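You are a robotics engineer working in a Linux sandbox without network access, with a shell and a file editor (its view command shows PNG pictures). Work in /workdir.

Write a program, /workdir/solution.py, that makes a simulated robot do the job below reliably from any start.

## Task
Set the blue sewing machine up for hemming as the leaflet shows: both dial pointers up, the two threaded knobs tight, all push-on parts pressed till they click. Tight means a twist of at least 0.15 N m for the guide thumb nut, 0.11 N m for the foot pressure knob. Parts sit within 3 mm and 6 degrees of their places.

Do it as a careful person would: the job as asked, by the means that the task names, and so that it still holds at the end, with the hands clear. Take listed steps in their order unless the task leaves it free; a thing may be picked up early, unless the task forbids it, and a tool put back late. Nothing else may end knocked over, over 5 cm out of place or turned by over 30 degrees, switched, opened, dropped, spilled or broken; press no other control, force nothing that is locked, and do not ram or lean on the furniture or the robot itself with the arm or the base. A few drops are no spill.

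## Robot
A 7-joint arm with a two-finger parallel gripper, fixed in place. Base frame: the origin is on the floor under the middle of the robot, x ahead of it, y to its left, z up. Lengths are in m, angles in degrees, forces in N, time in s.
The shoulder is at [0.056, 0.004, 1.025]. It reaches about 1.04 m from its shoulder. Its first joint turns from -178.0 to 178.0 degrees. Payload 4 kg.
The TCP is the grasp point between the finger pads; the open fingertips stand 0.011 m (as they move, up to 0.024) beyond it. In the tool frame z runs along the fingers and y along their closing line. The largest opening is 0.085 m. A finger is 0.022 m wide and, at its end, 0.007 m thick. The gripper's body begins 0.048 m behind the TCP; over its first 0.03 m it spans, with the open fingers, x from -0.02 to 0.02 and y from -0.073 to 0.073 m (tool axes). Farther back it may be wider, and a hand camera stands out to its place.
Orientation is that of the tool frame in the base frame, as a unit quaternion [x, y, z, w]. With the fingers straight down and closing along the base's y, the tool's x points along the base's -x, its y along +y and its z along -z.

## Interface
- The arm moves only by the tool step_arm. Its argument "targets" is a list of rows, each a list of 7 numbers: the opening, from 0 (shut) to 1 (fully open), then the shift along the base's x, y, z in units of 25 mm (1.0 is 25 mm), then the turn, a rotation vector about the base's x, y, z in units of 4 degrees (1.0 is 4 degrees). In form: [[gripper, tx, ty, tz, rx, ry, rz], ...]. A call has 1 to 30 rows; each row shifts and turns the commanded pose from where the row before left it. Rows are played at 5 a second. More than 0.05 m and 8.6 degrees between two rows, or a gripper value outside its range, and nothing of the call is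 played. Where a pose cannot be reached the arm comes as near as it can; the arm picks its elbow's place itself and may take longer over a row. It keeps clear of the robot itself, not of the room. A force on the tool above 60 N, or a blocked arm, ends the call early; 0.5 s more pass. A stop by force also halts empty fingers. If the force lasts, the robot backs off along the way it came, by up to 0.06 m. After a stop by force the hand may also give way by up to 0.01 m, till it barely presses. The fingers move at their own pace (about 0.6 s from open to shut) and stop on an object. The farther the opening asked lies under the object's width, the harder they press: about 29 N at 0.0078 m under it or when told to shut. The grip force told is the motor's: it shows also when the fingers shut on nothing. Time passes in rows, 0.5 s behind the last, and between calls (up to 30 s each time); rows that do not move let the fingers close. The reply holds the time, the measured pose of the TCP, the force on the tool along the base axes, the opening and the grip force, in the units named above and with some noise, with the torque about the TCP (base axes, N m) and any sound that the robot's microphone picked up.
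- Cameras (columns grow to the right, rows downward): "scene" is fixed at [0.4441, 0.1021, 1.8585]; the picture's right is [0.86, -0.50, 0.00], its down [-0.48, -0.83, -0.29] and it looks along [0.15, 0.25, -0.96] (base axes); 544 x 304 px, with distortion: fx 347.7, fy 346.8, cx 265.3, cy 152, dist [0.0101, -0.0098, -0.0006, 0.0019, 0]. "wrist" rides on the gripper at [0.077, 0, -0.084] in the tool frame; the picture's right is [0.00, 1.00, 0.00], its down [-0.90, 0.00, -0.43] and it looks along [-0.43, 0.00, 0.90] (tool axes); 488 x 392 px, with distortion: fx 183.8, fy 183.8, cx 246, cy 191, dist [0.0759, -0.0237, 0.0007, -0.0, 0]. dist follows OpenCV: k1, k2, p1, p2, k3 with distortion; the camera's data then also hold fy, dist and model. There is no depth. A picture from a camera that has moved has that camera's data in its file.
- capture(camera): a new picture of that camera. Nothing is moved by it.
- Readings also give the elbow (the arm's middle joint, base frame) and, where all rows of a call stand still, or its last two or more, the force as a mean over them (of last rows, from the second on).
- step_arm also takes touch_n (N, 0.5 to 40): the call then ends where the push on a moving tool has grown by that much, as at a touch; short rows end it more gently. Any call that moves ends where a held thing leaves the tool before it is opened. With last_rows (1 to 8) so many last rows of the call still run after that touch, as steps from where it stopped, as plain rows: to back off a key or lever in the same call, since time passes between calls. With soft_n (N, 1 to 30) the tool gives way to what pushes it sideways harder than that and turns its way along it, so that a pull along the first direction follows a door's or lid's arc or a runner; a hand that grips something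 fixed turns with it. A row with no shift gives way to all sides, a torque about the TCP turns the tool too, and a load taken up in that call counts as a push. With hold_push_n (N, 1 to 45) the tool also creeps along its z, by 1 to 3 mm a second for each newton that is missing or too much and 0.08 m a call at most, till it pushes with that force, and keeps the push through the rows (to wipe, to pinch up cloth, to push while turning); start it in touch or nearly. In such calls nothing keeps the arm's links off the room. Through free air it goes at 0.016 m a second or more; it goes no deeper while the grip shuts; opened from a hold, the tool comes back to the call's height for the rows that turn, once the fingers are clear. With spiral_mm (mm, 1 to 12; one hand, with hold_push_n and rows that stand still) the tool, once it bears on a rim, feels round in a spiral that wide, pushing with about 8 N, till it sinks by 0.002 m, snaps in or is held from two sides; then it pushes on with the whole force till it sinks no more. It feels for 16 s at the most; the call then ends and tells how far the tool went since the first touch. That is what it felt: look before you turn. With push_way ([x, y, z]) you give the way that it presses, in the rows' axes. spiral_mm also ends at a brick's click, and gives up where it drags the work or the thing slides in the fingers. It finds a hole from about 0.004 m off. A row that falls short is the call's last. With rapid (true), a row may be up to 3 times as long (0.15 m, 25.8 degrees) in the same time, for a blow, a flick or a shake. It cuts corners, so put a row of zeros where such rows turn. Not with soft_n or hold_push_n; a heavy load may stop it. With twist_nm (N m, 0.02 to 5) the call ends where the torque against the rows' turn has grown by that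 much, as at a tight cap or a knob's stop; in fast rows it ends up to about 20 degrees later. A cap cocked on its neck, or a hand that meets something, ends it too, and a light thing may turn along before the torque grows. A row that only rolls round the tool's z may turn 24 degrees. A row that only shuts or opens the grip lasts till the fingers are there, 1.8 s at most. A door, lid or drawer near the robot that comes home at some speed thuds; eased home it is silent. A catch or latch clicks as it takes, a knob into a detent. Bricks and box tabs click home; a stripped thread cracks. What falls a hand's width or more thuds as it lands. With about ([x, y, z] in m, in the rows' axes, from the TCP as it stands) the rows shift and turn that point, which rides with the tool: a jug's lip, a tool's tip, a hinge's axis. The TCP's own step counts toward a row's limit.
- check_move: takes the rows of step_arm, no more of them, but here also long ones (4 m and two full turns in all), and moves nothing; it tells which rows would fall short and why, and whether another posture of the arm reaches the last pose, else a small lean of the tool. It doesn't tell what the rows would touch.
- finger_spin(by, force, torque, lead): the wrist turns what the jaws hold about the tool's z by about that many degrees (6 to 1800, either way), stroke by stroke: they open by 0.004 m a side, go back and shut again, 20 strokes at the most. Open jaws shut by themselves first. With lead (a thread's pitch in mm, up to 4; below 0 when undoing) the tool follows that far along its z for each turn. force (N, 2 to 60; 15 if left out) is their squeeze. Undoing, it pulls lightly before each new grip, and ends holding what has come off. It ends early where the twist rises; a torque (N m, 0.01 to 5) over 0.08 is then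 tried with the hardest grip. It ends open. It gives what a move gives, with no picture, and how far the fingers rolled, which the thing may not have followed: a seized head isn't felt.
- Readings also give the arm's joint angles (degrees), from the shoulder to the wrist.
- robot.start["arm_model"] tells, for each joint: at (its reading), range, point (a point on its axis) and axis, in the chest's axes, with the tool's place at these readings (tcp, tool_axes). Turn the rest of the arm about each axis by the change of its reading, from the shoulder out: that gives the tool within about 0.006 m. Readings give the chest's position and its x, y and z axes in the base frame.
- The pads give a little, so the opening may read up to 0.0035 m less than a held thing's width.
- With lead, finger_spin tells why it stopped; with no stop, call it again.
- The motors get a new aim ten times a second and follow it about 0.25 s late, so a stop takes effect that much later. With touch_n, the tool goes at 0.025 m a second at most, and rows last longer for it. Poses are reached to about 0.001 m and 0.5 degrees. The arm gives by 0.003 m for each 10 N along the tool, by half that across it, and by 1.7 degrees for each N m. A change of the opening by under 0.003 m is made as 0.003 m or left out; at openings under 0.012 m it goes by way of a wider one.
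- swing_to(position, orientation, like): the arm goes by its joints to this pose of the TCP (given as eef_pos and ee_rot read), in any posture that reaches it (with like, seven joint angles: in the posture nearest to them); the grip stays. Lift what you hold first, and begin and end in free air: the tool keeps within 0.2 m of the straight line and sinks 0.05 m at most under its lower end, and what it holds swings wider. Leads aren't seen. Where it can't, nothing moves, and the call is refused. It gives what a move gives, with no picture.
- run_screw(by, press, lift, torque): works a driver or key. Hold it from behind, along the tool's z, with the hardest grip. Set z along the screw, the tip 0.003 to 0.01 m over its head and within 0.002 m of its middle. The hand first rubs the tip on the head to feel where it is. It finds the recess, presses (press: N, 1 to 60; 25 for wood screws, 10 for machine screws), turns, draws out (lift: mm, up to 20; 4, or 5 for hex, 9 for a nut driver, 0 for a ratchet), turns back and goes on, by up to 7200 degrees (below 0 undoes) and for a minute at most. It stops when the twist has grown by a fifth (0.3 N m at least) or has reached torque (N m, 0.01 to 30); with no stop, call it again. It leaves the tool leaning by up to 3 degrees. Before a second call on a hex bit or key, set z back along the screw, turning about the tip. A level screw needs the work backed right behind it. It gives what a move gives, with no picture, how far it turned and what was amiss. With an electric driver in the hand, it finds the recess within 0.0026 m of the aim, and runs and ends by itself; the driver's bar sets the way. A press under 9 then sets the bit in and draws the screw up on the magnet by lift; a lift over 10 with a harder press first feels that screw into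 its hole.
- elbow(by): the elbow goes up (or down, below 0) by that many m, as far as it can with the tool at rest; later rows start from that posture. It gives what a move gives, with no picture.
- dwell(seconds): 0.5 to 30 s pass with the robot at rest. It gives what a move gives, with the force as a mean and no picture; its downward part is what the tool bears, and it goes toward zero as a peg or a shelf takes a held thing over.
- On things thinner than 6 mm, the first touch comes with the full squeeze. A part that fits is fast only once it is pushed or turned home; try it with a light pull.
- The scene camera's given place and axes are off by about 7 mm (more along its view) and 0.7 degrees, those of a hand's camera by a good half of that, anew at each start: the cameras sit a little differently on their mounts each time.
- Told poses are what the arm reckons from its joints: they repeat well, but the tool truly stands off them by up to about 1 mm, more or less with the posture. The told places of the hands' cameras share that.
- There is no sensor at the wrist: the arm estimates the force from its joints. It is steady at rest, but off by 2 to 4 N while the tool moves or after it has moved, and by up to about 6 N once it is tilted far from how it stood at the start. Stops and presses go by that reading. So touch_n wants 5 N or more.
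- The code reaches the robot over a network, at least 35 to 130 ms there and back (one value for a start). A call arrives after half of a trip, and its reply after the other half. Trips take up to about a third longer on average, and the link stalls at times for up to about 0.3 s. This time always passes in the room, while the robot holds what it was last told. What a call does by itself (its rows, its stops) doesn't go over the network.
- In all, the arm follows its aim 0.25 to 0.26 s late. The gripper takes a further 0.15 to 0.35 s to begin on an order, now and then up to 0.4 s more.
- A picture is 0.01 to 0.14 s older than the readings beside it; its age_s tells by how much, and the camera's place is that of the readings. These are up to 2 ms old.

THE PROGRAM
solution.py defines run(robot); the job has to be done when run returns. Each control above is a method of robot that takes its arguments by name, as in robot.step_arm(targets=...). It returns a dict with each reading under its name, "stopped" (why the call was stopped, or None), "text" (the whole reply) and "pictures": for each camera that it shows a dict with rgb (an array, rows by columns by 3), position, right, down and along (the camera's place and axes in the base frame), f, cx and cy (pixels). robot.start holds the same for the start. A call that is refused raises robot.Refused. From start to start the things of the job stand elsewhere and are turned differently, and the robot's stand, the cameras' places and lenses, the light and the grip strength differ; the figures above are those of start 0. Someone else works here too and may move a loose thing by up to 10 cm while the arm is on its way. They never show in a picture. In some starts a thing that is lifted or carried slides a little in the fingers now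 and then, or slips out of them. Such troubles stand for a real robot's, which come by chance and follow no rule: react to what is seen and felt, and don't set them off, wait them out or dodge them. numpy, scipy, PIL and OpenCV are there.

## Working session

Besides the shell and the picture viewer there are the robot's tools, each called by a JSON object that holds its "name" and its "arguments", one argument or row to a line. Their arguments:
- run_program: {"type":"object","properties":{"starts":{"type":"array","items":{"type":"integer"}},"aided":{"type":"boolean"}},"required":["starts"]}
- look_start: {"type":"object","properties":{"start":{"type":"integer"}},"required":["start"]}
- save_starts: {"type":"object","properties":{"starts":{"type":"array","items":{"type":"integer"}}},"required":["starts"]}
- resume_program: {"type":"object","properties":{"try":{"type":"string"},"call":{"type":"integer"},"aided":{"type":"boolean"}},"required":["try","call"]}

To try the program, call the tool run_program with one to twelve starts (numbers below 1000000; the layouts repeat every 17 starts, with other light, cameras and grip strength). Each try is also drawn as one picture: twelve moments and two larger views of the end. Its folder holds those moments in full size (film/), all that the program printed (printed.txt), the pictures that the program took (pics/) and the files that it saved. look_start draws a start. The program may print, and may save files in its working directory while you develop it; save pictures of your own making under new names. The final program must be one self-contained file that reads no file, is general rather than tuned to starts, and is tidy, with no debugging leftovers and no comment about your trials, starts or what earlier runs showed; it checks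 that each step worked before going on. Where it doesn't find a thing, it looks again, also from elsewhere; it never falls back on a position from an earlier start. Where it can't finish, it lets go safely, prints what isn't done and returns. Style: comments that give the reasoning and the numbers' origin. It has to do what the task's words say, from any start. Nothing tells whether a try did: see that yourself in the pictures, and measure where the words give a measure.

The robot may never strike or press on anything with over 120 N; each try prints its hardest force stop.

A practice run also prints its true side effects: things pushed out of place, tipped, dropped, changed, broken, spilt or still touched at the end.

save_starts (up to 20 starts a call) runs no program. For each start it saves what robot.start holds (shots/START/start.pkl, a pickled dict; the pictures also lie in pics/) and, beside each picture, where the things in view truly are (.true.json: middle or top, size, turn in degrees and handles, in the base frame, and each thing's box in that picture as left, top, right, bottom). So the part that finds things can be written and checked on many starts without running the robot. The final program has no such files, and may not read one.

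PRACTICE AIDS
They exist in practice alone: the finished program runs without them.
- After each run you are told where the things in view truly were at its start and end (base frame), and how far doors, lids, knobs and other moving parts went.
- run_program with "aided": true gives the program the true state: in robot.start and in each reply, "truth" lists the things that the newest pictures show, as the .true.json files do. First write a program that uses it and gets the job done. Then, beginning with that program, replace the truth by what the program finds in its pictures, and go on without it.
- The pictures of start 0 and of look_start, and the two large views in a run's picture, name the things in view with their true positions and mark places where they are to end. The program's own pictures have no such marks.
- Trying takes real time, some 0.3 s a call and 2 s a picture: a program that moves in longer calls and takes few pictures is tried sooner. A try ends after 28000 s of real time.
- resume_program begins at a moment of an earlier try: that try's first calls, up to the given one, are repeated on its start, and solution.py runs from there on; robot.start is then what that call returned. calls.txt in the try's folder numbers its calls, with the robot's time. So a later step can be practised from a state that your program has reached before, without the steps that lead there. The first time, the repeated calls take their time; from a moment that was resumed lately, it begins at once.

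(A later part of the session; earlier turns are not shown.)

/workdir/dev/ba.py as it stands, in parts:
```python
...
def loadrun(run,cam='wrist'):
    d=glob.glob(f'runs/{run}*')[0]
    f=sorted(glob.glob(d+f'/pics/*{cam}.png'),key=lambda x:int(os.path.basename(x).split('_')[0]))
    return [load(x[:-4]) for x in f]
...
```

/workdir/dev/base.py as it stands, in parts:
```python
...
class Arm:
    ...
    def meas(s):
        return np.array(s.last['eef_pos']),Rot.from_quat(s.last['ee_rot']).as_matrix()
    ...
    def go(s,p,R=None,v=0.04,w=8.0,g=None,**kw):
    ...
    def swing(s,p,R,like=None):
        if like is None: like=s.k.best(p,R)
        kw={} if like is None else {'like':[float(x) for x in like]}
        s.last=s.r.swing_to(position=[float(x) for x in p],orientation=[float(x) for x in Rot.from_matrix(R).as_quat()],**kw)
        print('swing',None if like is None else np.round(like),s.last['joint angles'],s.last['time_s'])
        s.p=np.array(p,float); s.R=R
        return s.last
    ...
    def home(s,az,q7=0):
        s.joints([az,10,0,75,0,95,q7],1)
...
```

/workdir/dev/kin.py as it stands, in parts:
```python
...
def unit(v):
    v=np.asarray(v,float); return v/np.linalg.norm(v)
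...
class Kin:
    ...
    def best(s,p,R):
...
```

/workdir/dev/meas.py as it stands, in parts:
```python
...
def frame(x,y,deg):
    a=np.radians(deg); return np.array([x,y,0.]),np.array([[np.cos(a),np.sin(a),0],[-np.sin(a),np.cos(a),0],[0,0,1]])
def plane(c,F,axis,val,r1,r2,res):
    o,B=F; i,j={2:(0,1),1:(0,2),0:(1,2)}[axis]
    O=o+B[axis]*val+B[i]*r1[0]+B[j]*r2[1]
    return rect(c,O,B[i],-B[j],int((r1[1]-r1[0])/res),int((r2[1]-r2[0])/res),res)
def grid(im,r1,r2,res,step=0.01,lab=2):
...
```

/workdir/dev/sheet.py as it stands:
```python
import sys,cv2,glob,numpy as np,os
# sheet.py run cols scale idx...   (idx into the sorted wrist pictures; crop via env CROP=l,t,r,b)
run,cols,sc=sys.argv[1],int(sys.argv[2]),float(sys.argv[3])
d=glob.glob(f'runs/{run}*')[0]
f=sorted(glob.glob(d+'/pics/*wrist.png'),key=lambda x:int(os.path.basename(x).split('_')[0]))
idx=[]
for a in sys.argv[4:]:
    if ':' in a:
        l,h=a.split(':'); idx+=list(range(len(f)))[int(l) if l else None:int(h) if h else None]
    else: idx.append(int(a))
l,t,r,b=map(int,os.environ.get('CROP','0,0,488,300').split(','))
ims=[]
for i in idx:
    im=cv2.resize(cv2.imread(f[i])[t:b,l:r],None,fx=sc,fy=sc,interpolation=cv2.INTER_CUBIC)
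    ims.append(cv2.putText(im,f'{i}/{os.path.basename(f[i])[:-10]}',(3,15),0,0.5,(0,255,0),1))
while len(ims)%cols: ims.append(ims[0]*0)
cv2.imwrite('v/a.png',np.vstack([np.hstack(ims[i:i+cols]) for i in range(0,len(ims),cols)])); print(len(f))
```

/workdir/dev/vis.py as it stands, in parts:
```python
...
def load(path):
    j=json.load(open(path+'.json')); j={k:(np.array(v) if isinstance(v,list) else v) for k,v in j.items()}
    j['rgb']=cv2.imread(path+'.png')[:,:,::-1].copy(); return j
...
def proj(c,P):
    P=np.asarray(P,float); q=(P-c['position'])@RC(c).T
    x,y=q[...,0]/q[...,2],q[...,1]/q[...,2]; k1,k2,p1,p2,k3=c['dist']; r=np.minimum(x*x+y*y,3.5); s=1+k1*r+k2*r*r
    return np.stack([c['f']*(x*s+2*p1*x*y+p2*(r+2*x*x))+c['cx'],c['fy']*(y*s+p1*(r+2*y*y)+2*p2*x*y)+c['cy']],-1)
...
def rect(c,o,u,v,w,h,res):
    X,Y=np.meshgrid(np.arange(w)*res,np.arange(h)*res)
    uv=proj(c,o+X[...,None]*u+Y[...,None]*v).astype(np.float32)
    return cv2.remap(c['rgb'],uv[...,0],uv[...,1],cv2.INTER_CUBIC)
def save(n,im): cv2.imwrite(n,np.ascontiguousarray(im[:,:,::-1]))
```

View /workdir/v/a.png

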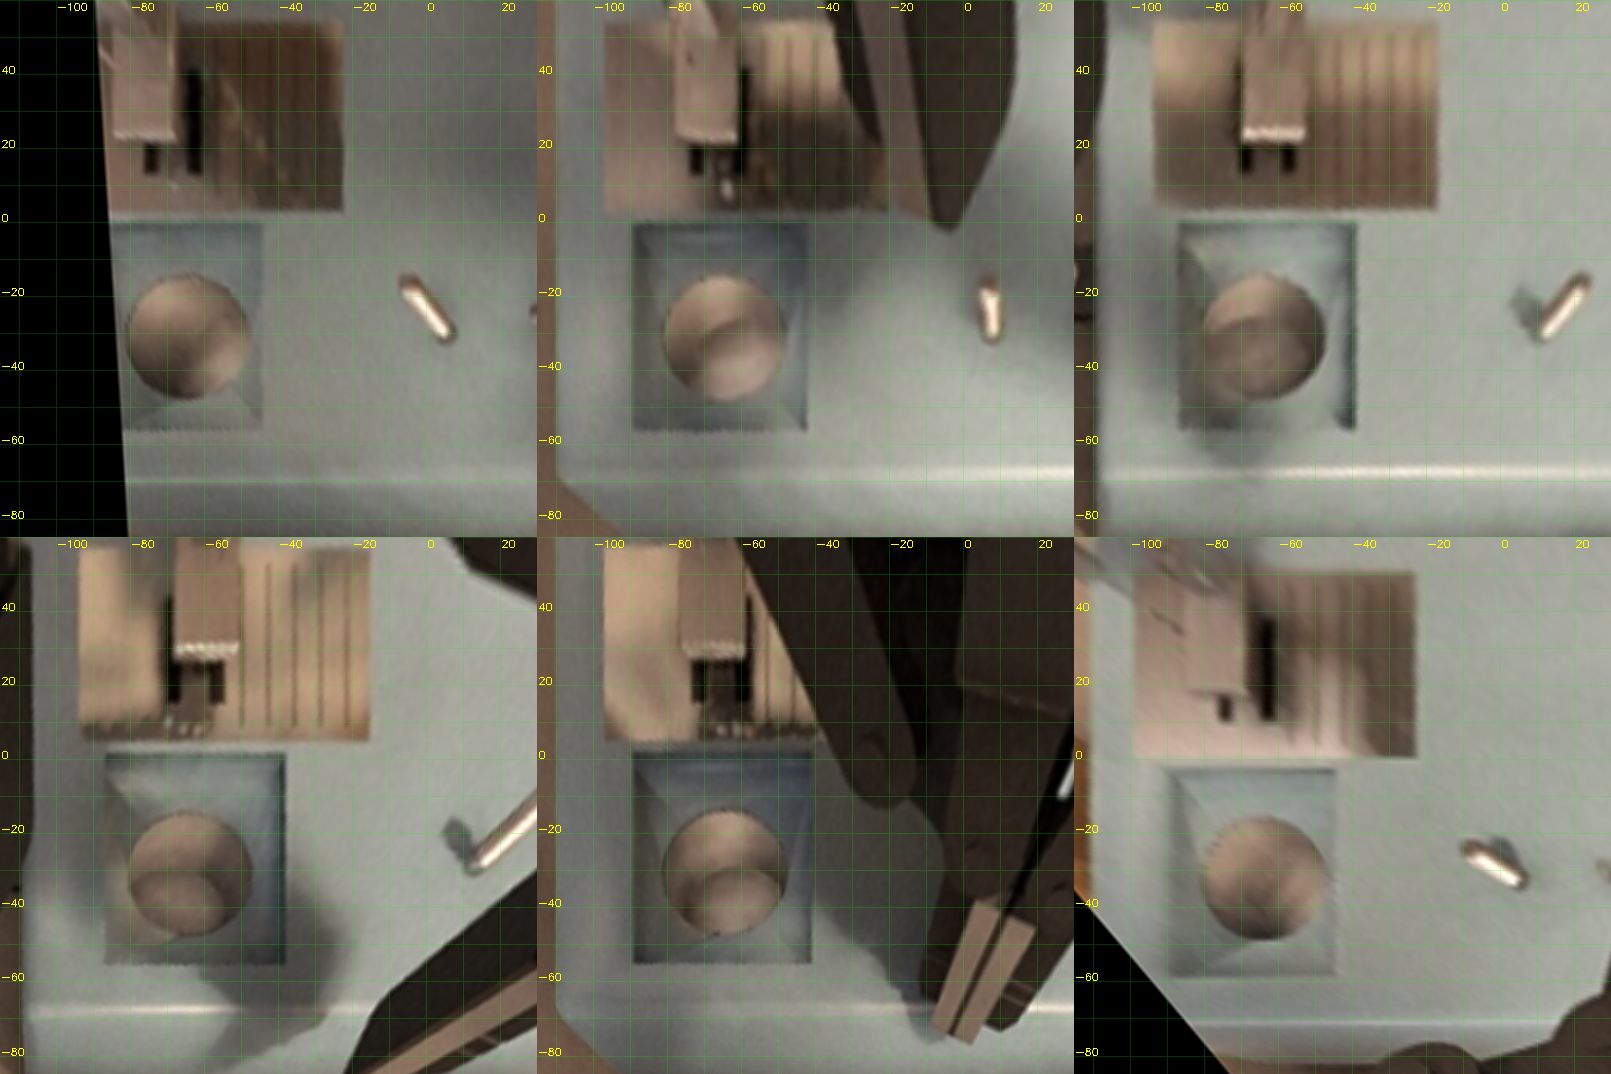

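```bash
cd /workdir; python3 -c "
import sys; sys.path.insert(0,'dev')
from meas import *
F=frame(0.53,0.30,-45)
res=0.00024
r1,r2=(-0.10,0.23),(0.93,0.985)
ims=[grid(plane(C[i],F,1,0.048,r1,r2,res),r1,r2,res,0.005,2) for i in (24,25,23)]
r1,r2=(0.12,0.20),(0.79,0.95); res=0.0003
b=[grid(plane(C[i],F,1,0.004,r1,r2,res),r1,r2,res,0.005,4) for i in (24,25,28)]
r1=(0.0,0.08)
b+=[grid(plane(C[i],F,0,0.19,r1,r2,res),r1,r2,res,0.005,4) for i in (28,29)]
b=np.hstack(b); W=ims[0].shape[1]; b=np.pad(b,((0,0),(0,W-b.shape[1]),(0,0)))
save('v/a.png',np.vstack(ims+[b]))
"
```

```text
(no output)
```

View /workdir/v/a.png

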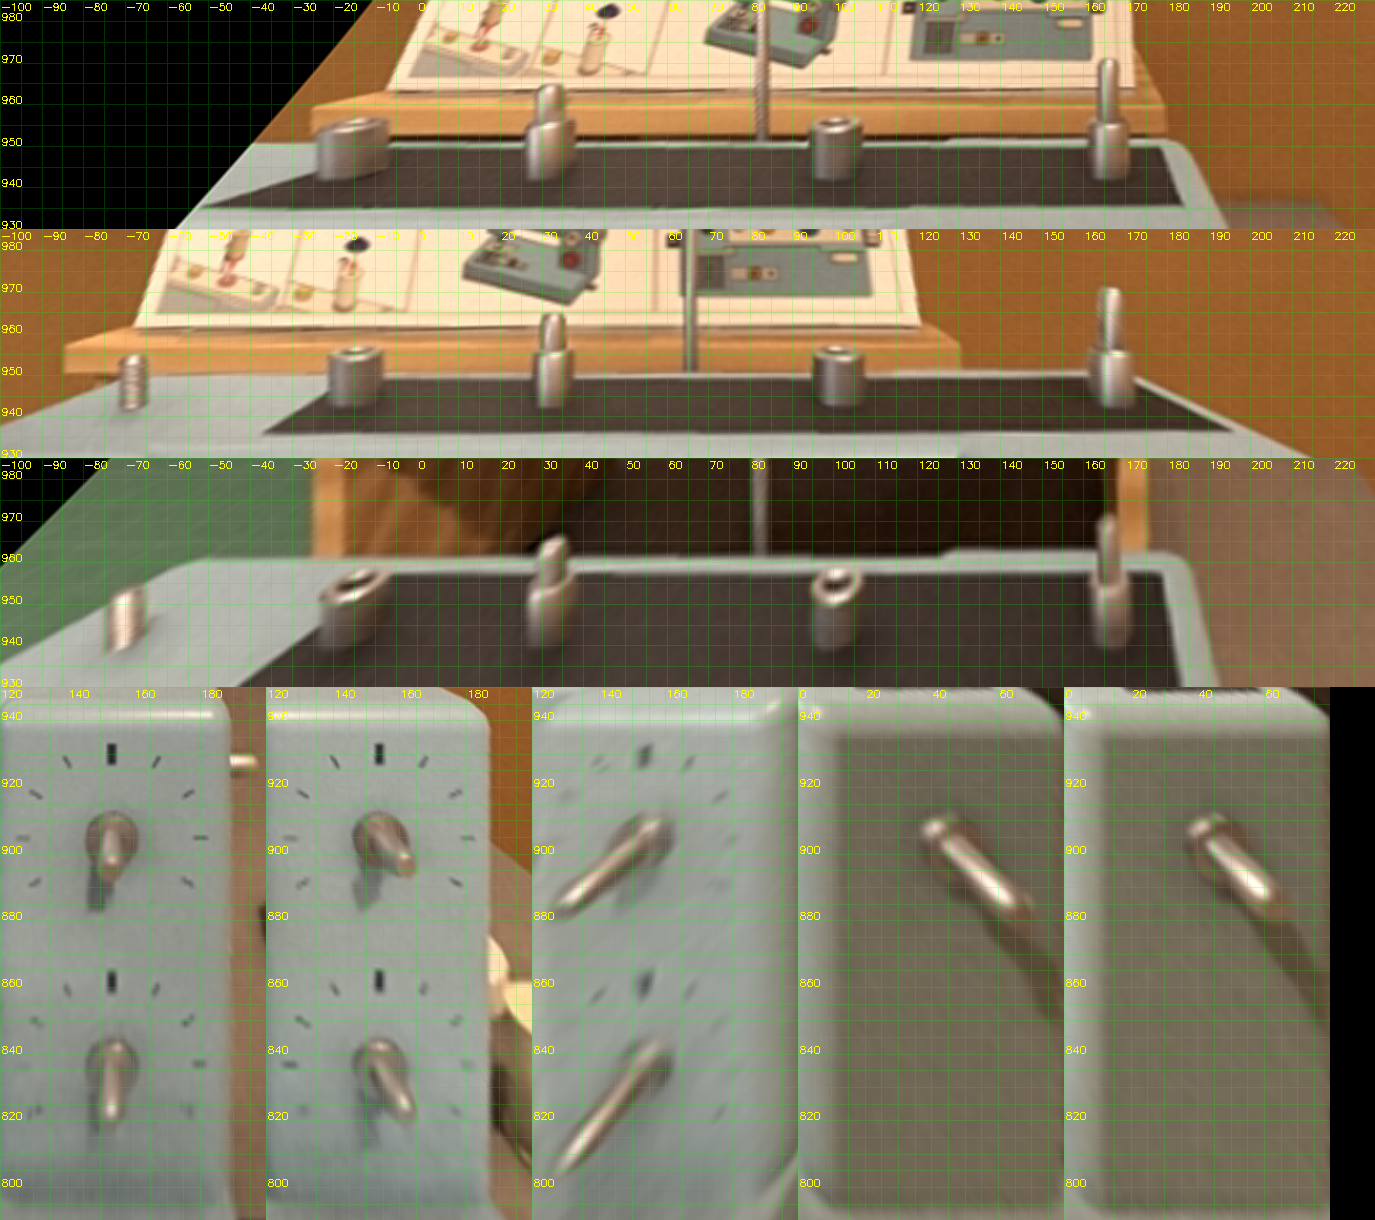

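```bash
cd /workdir; cat > dev/edge.py <<'EOF'
import sys; sys.path.insert(0,'dev')
from meas import *
def un(v): return v/np.linalg.norm(v,axis=-1,keepdims=True)
def circle(c,r,u,v,n=40,a0=0,a1=360):
    a=np.radians(np.linspace(a0,a1,n,endpoint=False))[:,None]; o=np.cos(a)*np.array(u)+np.sin(a)*np.array(v)
    return np.array(c)+r*o,-np.sin(a)*np.array(u)+np.cos(a)*np.array(v),o
def line(a,b,out,n=12,m=0.08):
    a,b=np.array(a,float),np.array(b,float); t=np.linspace(m,1-m,n)[:,None]
    return a+t*(b-a),np.tile(un(b-a),(n,1)),np.tile(un(np.array(out,float)),(n,1))
def cat(*xs): return tuple(np.vstack(k) for k in zip(*xs))
def rectz(x0,x1,y0,y1,z,n=12,ny=8):
    return cat(line((x0,y0,z),(x1,y0,z),(0,-1,0),n),line((x0,y1,z),(x1,y1,z),(0,1,0),n),line((x0,y0,z),(x0,y1,z),(-1,0,0),ny),line((x1,y0,z),(x1,y1,z),(1,0,0),ny))
def cyl(a,b,r,eye,n=5):
    a,b=np.array(a,float),np.array(b,float); s=un(np.cross(b-a,(a+b)/2-eye))
    return cat(line(a+r*s,b+r*s,s,n),line(a-r*s,b-r*s,-s,n))
def search(c,P,T,O,w,reach):
    uv=proj(c,P); t=un(proj(c,P+1e-4*T)-uv); n=t[:,::-1]*[1,-1]
    n*=np.sign(np.sum(n*(proj(c,P+1e-4*O)-uv),1))[:,None]
    s=np.arange(-reach-1,reach+1.01,0.25)
    g=(uv[:,None,None]+s[None,:,None,None]*n[:,None,None]+np.array([-.7,0,.7])[None,None,:,None]*t[:,None,None]).astype(np.float32)
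    if 'f32' not in c: c['f32']=c['rgb'].astype(np.float32)
    pr=cv2.remap(c['f32'],g[...,0].reshape(len(P),-1),g[...,1].reshape(len(P),-1),cv2.INTER_CUBIC).reshape(len(P),len(s),3,3).mean(2)
    pr=pr/(pr.mean(1,keepdims=True)+8)
    d=pr[:,:-6]-pr[:,6:]; ss=s[3:-3]
    e=np.linalg.norm(d,axis=2) if w is None else d@np.array(w,float)
    k=np.clip(np.argmax(e[:,1:-1],1)+1,1,len(ss)-2); i=np.arange(len(P))
    a,b,cc=e[i,k-1],e[i,k],e[i,k+1]; off=ss[k]+0.25*np.clip(0.5*(a-cc)/np.minimum(a-2*b+cc,-1e-9),-1,1)
    ok=(b>0.04)&(b>=a)&(b>=cc)&(uv[:,0]>3)&(uv[:,0]<c['rgb'].shape[1]-4)&(uv[:,1]>3)&(uv[:,1]<c['rgb'].shape[0]-4)&((P-c['position'])@c['along']>0.02)
    return uv+off[:,None]*n,n,ok
def fit(cs,shape,x0,w,F,reaches=(4,2.5,1.5,1.5),dbg=None):
    o,B=F; x=np.array(x0,float)
    def W(x,c):
        P,T,O=shape(x,B@(c['position']-o)); return o+P@B,T@B,O@B
    for r in reaches:
        obs=[search(c,*W(x,c),w,r) for c in cs]
        f=lambda x: np.concatenate([np.sum((proj(c,W(x,c)[0])-m)*n,1)[ok] for c,(m,n,ok) in zip(cs,obs)])
        s=least_squares(f,x,loss='cauchy',f_scale=max(0.3,r/5),x_scale=1e-3); x=s.x
    return x,np.median(np.abs(s.fun)),len(s.fun)
def show(n,r): print(n,np.round(r[0]*1e3,2),round(r[1],2),r[2])
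if __name__=='__main__':
    F=frame(0.53,0.30,-45); X,Y,Z=np.eye(3); S=lambda *i:[C[k] for k in i]
    top=S(1,2,3,5,6,7,8,9,10,11,13,14,15,23,27)
    def blk(x,e):
        P,T,O=rectz(*x[:5],30); P[:,1]+=x[5]*(P[:,0]-0.078); return P,T,O
    show('black',fit(top,blk,[-0.025,0.181,0.027,0.071,0.9445,0],(-1,-1,-1),F))
    bed=S(16,17,18,19,20,22,23,24,25,27)
    show('well',fit(bed,lambda x,e:circle(x[:3],x[3],X,Y),[-0.0645,-0.031,0.79,0.0165],(1,0,-1),F))
    show('plate',fit(bed,lambda x,e:rectz(*x),[-0.097,-0.02,0.0,0.05,0.795],(1,0,-1),F))
    show('recess',fit(bed,lambda x,e:rectz(*x),[-0.089,-0.041,-0.058,-0.002,0.794],(-1,-1,-1),F))
    show('stud',fit(S(16,17,18,20,21,23,24,25,27,28),lambda x,e:cyl((x[0],x[1],0.797),(x[0],x[1],0.806),x[2],e),[0.009,-0.033,0.002],(1,0,-1),F))
    show('pin',fit(S(16,17,18,20,21,24,25,28),lambda x,e:cyl((x[0],x[1],0.795),(x[0],x[1],0.799),x[2],e),[0.034,-0.033,0.0015],(1,0,-1),F))
    fr=S(23,24,25,27,28,29)
    for n,x0,r in (('sock1',-0.015,0.006),('pin2',0.032,0.0045),('sock3',0.1,0.006),('pin4',0.165,0.0045)):
        show(n,fit(fr,lambda x,e:cyl((x[0],x[1],0.946),(x[0],x[1],0.953),x[2],e),[x0,0.048,r],(1,1,1),F))
    for n,x0 in (('sock1',-0.015),('sock3',0.1)):
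        show(n+'hole',fit(top,lambda x,e:circle(x[:3],x[3],X,Y,16),[x0,0.048,0.955,0.003],(-1,-1,-1),F,(2,1.5,1)))
    show('foot',fit(S(23,25,27,1,7,10,13),lambda x,e:cyl((x[0],x[1],0.946),(x[0],x[1],0.953),x[2],e),[-0.068,0.048,0.003],(1,0,-1),F))
    for z in (0.904,0.836):
        show('dialcollar',fit(fr,lambda x,e:circle(x[:3],x[3],X,Z),[0.1535,0.004,z,0.0075],(1,0,-1),F))
        show('dialshaft',fit(fr+S(16),lambda x,e:cyl((x[0],-0.006,x[1]),(x[0],-0.012,x[1]),x[2],e),[0.1535,z,0.003],(1,0,-1),F))
    show('hw',fit(S(23,24,27,28,29,6,9),lambda x,e:cyl((0.197,x[0],x[1]),(0.204,x[0],x[1]),x[2],e),[0.048,0.903,0.004],None,F))
    o,B=F
    for n,obs in {'dial tip':[(24,(153.5,.004,895)),(25,(162,.004,895.5)),(28,(129.5,.004,883))],'hw tip':[(28,(.19,66,882.5)),(29,(.19,62,884))]}.items():
        print(n,np.round(B@(tri([(C[i],proj(C[i],o+np.array([v if abs(v)<1 else v/1e3 for v in p])@B)) for i,p in obs])-o)*1e3,1))
    r1,r2=(0.17,0.23),(0.88,0.93); res=0.0002
    a=[grid(plane(C[i],F,1,0.048,r1,r2,res),r1,r2,res,0.005,2) for i in (23,24,27,28,29)]
    r1=(-0.01,0.05); r2=(0.78,0.83)
    b=[grid(plane(C[i],F,1,-0.033,r1,r2,res),r1,r2,res,0.005,2) for i in (17,20,21,25,28)]
    r1=(0.04,0.10); r2=(0.94,1.07)
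    c=[grid(plane(C[i],F,1,0.095,r1,r2,res*2),r1,r2,res*2,0.01,2) for i in (23,27,28,29,25)]
    a,b,c=np.hstack(a),np.hstack(b),np.hstack(c); W=max(a.shape[1],b.shape[1])
    save('v/a.png',np.vstack([np.pad(k,((0,0),(0,W-k.shape[1]),(0,0))) for k in (a,b,c)]))
EOF
python3 dev/edge.py
```

```text
black [-2.4520e+01  1.8116e+02  2.5450e+01  6.9170e+01  9.4426e+02 -4.2000e-01] 0.19 1118
well [-64.14 -31.41 790.46  16.76] 0.35 376
plate [-94.2  -18.98  -1.68  48.32 794.92] 0.36 338
recess [-87.04 -40.51 -58.87  -3.57 794.35] 0.28 354
stud [  7.9  -33.94   3.07] 0.32 95
pin [ 34.77 -33.87   2.5 ] 0.26 58
sock1 [-13.41  45.27   4.43] 0.21 25
pin2 [32.78 44.42  2.82] 0.22 59
sock3 [100.77  44.16   3.62] 0.22 55
pin4 [166.76  45.91   4.18] 0.14 51
sock1hole [-13.67  47.05 955.69   2.95] 0.17 239
sock3hole [101.36  46.88 955.85   2.93] 0.2 240
foot [-64.87  43.82   3.05] 0.22 65
dialcollar [153.76   3.55 904.23   8.17] 0.28 211
dialshaft [154.01 904.     2.94] 0.36 51
dialcollar [153.66   3.68 836.92   8.  ] 0.24 193
dialshaft [153.95 836.72   3.52] 0.31 43
hw [ 42.37 906.99   1.67] 0.2 70
dial tip [154.1  -8.5 904.2]
hw tip [209.4  42.7 905.4]
```

View /workdir/v/a.png

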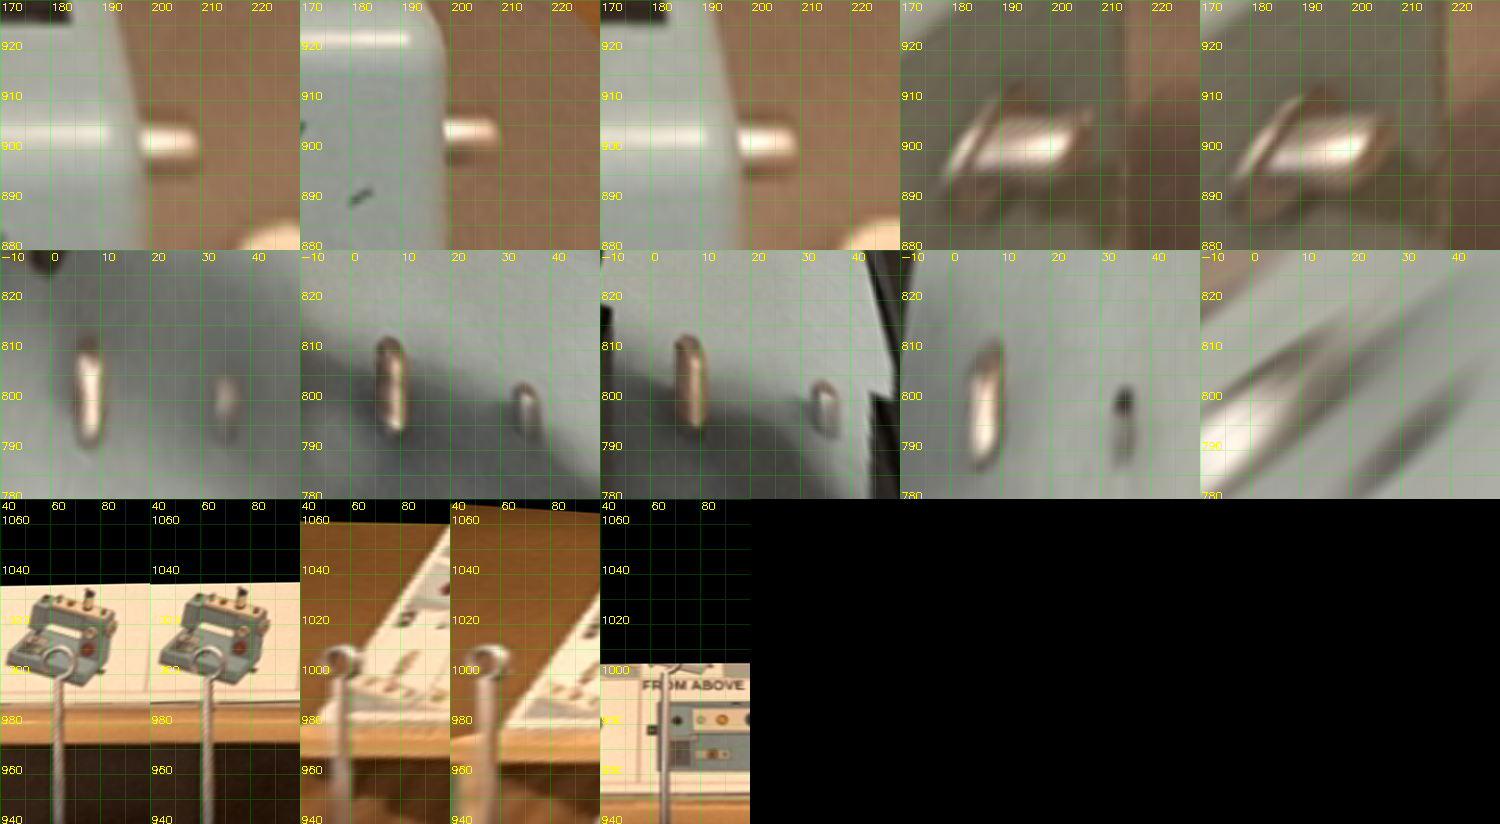

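```bash
cd /workdir
cat > dev/coarse.py <<'EOF'
import sys; sys.path.insert(0,'dev')
from edge import *
def machine(c,centre=(0.45,0.0),half=0.75,res=0.004):
    n=int(2*half/res); o=np.array([centre[0]-half,centre[1]-half,0.9443])
    im=rect(c,o,np.array([1.,0,0]),np.array([0,1.,0]),n,n,res).astype(np.float32); L=np.log(im+10)
    lum=L.mean(2); blue=np.clip((L[...,2]-L[...,0]+0.17)/0.12,0,1)*np.clip((0.22-L[...,1]+L[...,2])/0.08,0,1)*(im.sum(2)>90)
    k=int(0.18/res); g=(np.arange(2*k+1)-k)*res; X,Y=np.meshgrid(g,g); best=[]
    for a in range(0,360,3):
        x=X*np.cos(np.radians(a))+Y*np.sin(np.radians(a)); y=-X*np.sin(np.radians(a))+Y*np.cos(np.radians(a))
        dark=(abs(x)<0.1)&(abs(y)<0.019); fr=(x>-0.165)&(x<0.11)&(abs(y)<0.032)&~((abs(x)<0.105)&(abs(y)<0.024))
        dark=(dark/dark.sum()).astype(np.float32); fr=(fr/fr.sum()).astype(np.float32)
        s=np.clip(cv2.filter2D(lum,-1,fr-dark),0,1.5)*np.clip(cv2.filter2D(blue,-1,fr-dark*0.5),0,1)
        j,i=np.unravel_index(np.argmax(s),s.shape); best.append((s[j,i],o[0]+i*res,o[1]+j*res,(a+180)%360-180))
    return max(best)
if __name__=='__main__':
    import time; out=[]
    for i in range(17):
        t=time.time(); r=machine(load(f'shots/{i}/pics/000_scene')); w=machine(load(f'shots/{i}/pics/000_wrist'))
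        o,B=frame(*r[1:]); out.append(r)
        print(i,np.round(r,3),np.round(w,3),'robot in M',np.round(B@(np.array([0.06,0,0])-o),2)[:2],round(time.time()-t,1))
    np.save('dev/poses.npy',out)
EOF
python3 - <<'EOF'
import numpy as np
a=np.radians(-45); print(np.array([.53,.30])+.0783*np.array([np.cos(a),np.sin(a)])+.0472*np.array([-np.sin(a),np.cos(a)]))
EOF
sed -i '1a import numpy; numpy.set_printoptions(suppress=True,linewidth=200)' dev/vis.py; python3 dev/coarse.py
```

```text
[0.6187419  0.27800898]
0 [  0.931   0.62    0.266 -45.   ] [  0.71    0.488   0.382 117.   ] robot in M [-0.21 -0.58] 3.6
1 [0.876 0.38  0.542 0.   ] [0.418 0.356 0.534 0.   ] robot in M [-0.32 -0.54] 3.1
2 [ 0.466 -0.3   -0.75  90.   ] [   0.62     0.38    -0.438 -135.   ] robot in M [ 0.75 -0.36] 2.8
3 [  1.021   0.616   0.262 -45.   ] [  0.734   0.444   0.418 117.   ] robot in M [-0.21 -0.58] 3.1
4 [  0.834   0.58   -0.35  -90.   ] [  0.712   0.58   -0.334 -90.   ] robot in M [-0.35 -0.52] 3.1
5 [   1.105    0.444   -0.322 -135.   ] [   0.765    0.448   -0.298 -135.   ] robot in M [ 0.04 -0.5 ] 2.7
6 [  0.98    0.528   0.214 -90.   ] [  0.875   0.528   0.21  -90.   ] robot in M [ 0.21 -0.47] 2.7
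7 [  0.849   0.504   0.314 -45.   ] [  0.473   0.336   0.43  129.   ] robot in M [-0.09 -0.54] 2.7
8 [   0.805    0.208   -0.518 -180.   ] [   0.819    0.212   -0.538 -180.   ] robot in M [ 0.15 -0.52] 3.7
9 [  0.854   0.576   0.15  -90.   ] [  0.78    0.58    0.154 -90.   ] robot in M [ 0.15 -0.52] 3.6
10 [  0.91    0.444   0.518 -45.   ] [ 0.797  0.372  0.494 90.   ] robot in M [ 0.09 -0.64] 3.5
11 [  1.046   0.62    0.25  -45.   ] [  0.733   0.46    0.422 117.   ] robot in M [-0.22 -0.57] 3.5
12 [  0.796   0.54    0.138 -90.   ] [  0.563   0.524   0.09  -90.   ] robot in M [ 0.14 -0.48] 2.9
13 [  0.6     0.94   -0.622 -18.   ] [  0.927   0.616   0.21  -45.   ] robot in M [-1.03  0.32] 3.1
14 [ 0.492  0.576  0.53  51.   ] [  0.915   0.48   -0.334 -90.   ] robot in M [-0.74  0.07] 4.0
15 [  1.024   0.54    0.002 -90.   ] [  0.638   0.528   0.01  -90.   ] robot in M [ 0.   -0.48] 4.1
16 [  0.879   0.572   0.23  -45.   ] [ 0.594  0.556  0.442 54.   ] robot in M [-0.2  -0.52] 4.8
```

```bash
cd /workdir; cat > dev/e1.py <<'EOF'
import time
def down(az):
    x=np.array([np.cos(np.radians(az)),np.sin(np.radians(az)),0]); z=np.array([0,0,-1.])
    return np.array([x,np.cross(z,x),z]).T
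def run(robot):
    a=Arm(robot)
    def cap(c='wrist'):
        time.sleep(0.4); robot.capture(camera=c)
    a.home(20,0)
    s=robot.start['pictures']['scene']
    al=s['along']; z=unit(s['right']*0.35-s['down']); 
    P=s['position']+0.40*al+0.06*z
    for x in (np.cross(al,z),-al):
        x=unit(x-z*(x@z)); R=np.array([x,np.cross(z,x),z]).T
        try: a.swing(P,R)
        except robot.Refused as e: print('refused',a.k.best(P,R))
        cap('scene'); r=a.last; print(r['eef_pos'],r['ee_rot'])
    for g in (0.4,0):
        a.go(a.p,g=g); cap('scene')
    a.go(a.p,g=1)
    a.home(20,-90)
    pts=[(0.314,0.442,-110),(0.356,0.491,-110),(0.406,0.442,-110),(0.361,0.395,-110),(0.282,0.324,-110),(0.316,0.232,-110),(0.35,0.156,-110),(0.442,0.152,-110),(0.621,0.072,-110),(0.649,0.008,-110),(0.703,0.099,-110),(0.757,0.159,-80),(0.825,0.207,-80)]
    a.go([0.3,0.43,1.05],down(-110))
    for x,y,az in pts:
        R=down(az); a.go([x,y,0.87],R)
        a.go([x,y,0.845 if y>0.39 else 0.81 if az==-80 else 0.78],R); cap()
        a.go([x,y,0.87],R)
    a.go([0.8,0.2,1.0])
EOF
cat dev/kin.py dev/base.py dev/e1.py > solution.py
```

```text
(no output)
```

{"name": "run_program", "arguments": {
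  "starts": [0]
}}

```text
start 0: the program ran to its end; ended at 91 s after 65 calls; force stops 0; side effects: none; picture: runs/011_start0/film.png
truly, at the start (base frame, m): bobbin case middle [0.5, 0.193, 0.747], turned -52.0 degrees; wound bobbin middle [0.316, 0.232, 0.746], turned -114.0 degrees; hem guide middle [0.282, 0.324, 0.748], turned -43.0 degrees; top cover middle [0.442, 0.152, 0.746], turned -45.0 degrees; spool felt middle [0.361, 0.395, 0.754], turned -45.0 degrees; hemming thread spool middle [0.757, 0.159, 0.768], turned -158.0 degrees; bare steel bobbin middle [0.621, 0.072, 0.746], turned 153.0 degrees; bobbin cover middle [0.314, 0.442, 0.758], turned -45.0 degrees; guide thumb nut middle [0.614, 0.414, 0.745], turned -27.0 degrees; stitch dial middle [0.649, 0.008, 0.749], turned -11.0 degrees; length dial middle [0.703, 0.099, 0.749], turned -109.0 degrees; small handwheel middle [0.825, 0.207, 0.751], turned 77.0 degrees; foot pressure knob middle [0.366, 0.284, 0.749], turned -101.0 degrees; thread guide post middle [0.356, 0.491, 0.766], turned -45.0 degrees; tension wheel middle [0.35, 0.156, 0.747], turned 55.0 degrees; spool pin middle [0.406, 0.442, 0.791], turned -45.0 degrees
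truly, at the end (base frame, m): bobbin case middle [0.5, 0.193, 0.747], turned -52.0 degrees; wound bobbin middle [0.316, 0.232, 0.746], turned -114.0 degrees; hem guide middle [0.282, 0.324, 0.748], turned -43.0 degrees; top cover middle [0.442, 0.152, 0.746], turned -45.0 degrees; spool felt middle [0.361, 0.395, 0.754], turned -45.0 degrees; hemming thread spool middle [0.757, 0.159, 0.768], turned -158.0 degrees; bare steel bobbin middle [0.621, 0.072, 0.746], turned 153.0 degrees; bobbin cover middle [0.314, 0.442, 0.758], turned -45.0 degrees; stitch dial middle [0.649, 0.008, 0.749], turned -11.0 degrees; length dial middle [0.703, 0.099, 0.749], turned -109.0 degrees; small handwheel middle [0.825, 0.207, 0.751], turned 77.0 degrees; foot pressure knob middle [0.366, 0.284, 0.749], turned -101.0 degrees; thread guide post middle [0.356, 0.491, 0.766], turned -45.0 degrees; tension wheel middle [0.35, 0.156, 0.747], turned 55.0 degrees; spool pin middle [0.406, 0.442, 0.791], turned -45.0 degrees; spool cap middle [0.704, 0.391, 0.747], turned 150.0 degrees
, 103.2, -128.2, 37.7, 118.9] 21.5
[0.547, 0.2391, 1.4921] [0.575, 0.176, 0.737, -0.309]
swing [ 20.  10.   0.  75.   0.  95. -90.] [19.4, 10.0, -0.7, 75.1, 0.1, 94.9, -90.1] 38.1
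STOP None time_s: 86.6
eef_pos: [0.7624, 0.1643, 0.8696]
ee_rot: [0.765, -0.644, 0.001, -0.005]
wrist_force: [0.2, 1.3, -0.5]
torque: [-0.11, 0.06, -0.07]
finger_gap: 0.0851
finger_force: 0.1
joint angles: [13.6, 76.3, 24.3, 2.9, -24.2, 100.5, -92.6]
elbow: [0.4591, 0.0909, 1.1218]
out of reach, approached as far as the arm can: row 1 (row 1: joint 4 at its end (1 is at the shoulder); short by 0.021 m and 0.0 degrees)
joints allow a turn about the tool's z of: [80.0, -260.0]
chest position: [0.0002, -0.0, 1.0247]
chest axes: [[1.0, 0.0, 0.0], [0.0, 1.0, 0.0], [0.0, 0.0, 1.0]]
STOP None time_s: 87.9
eef_pos: [0.7638, 0.1653, 0.8666]
ee_rot: [0.765, -0.644, 0.003, -0.006]
wrist_force: [2.2, 0.7, -0.1]
torque: [-0.03, 0.28, 0.0]
finger_gap: 0.0851
finger_force: 0.1
joint angles: [13.5, 76.9, 24.3, 2.1, -24.2, 100.5, -92.8]
elbow: [0.46, 0.09, 1.1179]
out of reach, approached as far as the arm can: row 1 (row 1: joint 4 at its end (1 is at the shoulder); short by 0.029 m and 0.0 degrees)
joints allow a turn about the tool's z of: [80.0, -260.0]
chest position: [0.0002, -0.0, 1.0247]
chest axes: [[1.0, 0.0, 0.0], [0.0, 1.0, 0.0], [0.0, 0.0, 1.0]]
STOP None time_s: 89.8
eef_pos: [0.7651, 0.1673, 0.8667]
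ee_rot: [0.765, -0.643, 0.006, -0.006]
wrist_force: [0.8, 0.2, 0.1]
torque: [0.06, 0.03, -0.05]
finger_gap: 0.0851
finger_force: 0.0
joint angles: [13.7, 77.1, 24.4, 1.6, -24.1, 100.5, -93.1]
elbow: [0.4602, 0.0912, 1.1159]
out of reach, approached as far as the arm can: row 1 (row 1: joint 4 at its end (1 is at the shoulder); short by 0.035 m and 1.0 degrees)
joints allow a turn about the tool's z of: [80.0, -260.0]
chest position: [0.0002, -0.0, 1.0247]
chest axes: [[1.0, 0.0, 0.0], [0.0, 1.0, 0.0], [0.0, 0.0, 1.0]]
STOP None time_s: 91.1
eef_pos: [0.7652, 0.1682, 0.8717]
ee_rot: [0.765, -0.643, 0.009, -0.008]
wrist_force: [0.0, -0.1, 1.1]
torque: [0.09, -0.16, -0.03]
finger_gap: 0.0851
finger_force: 0.0
joint angles: [13.9, 76.4, 24.8, 2.3, -24.4, 100.3, -93.0]
elbow: [0.459, 0.093, 1.121]
out of reach, approached as far as the arm can: row 1 (row 1: joint 4 at its end (1 is at the shoulder); short by 0.03 m and 0.0 degrees)
joints allow a turn about the tool's z of: [80.0, -260.0]
chest position: [0.0002, -0.0, 1.0247]
chest axes: [[1.0, 0.0, 0.0], [0.0, 1.0, 0.0], [0.0, 0.0, 1.0]]
```

```bash
cd /workdir; head -c 700 runs/011_start0/printed.txt; python3 -c "
import sys; sys.path.insert(0,'dev')
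from meas import *
import re
S=loadrun('011','scene')[1:]
T=re.findall(r'^(\[.*?\]) (\[.*?\])$',open('runs/011_start0/printed.txt').read(),re.M)
T=[(np.array(eval(a)),Rot.from_quat(eval(b)).as_matrix()) for a,b in T]
ims=[]
for s,t,ax in zip(S,(T[0],T[1],T[1],T[1]),(1,0,0,0)):
    F=(t[0],t[1].T); r1,r2=(-0.1,0.12),(-0.24,0.04); res=0.00055
    ims.append(grid(plane(s,F,ax,0,r1,r2,res),r1,r2,res))
save('v/b.png',np.hstack(ims))
"; CROP=150,110,340,270 python3 dev/sheet.py 011 4 2.1 1:13
```

```text
swing [20. 10.  0. 75.  0. 95.  0.] [17.6, 10.1, -2.9, 74.9, 0.4, 95.0, -0.4] 8.3
swing [   5.   -7.   -5.  103. -128.   37.   29.] [5.6, -6.6, -4.3, 102.9, -127.4, 37.1, 28.6] 15.6
[0.5472, 0.24, 1.4929] [-0.533, 0.282, -0.302, 0.738]
swing [   6.   -7.   -4.  103. -128.   37.  119.] [1.8, -6.6, -7.6, 103.2, -128.2, 37.7, 118.9] 21.5
[0.547, 0.2391, 1.4921] [0.575, 0.176, 0.737, -0.309]
swing [ 20.  10.   0.  75.   0.  95. -90.] [19.4, 10.0, -0.7, 75.1, 0.1, 94.9, -90.1] 38.1
STOP None time_s: 86.6
eef_pos: [0.7624, 0.1643, 0.8696]
ee_rot: [0.765, -0.644, 0.001, -0.005]
wrist_force: [0.2, 1.3, -0.5]
torque: [-0.11, 0.06, -0.07]
finger_gap: 0.0851
finger_force: 0.1
joint angles: [13.6, 76.3,14
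```

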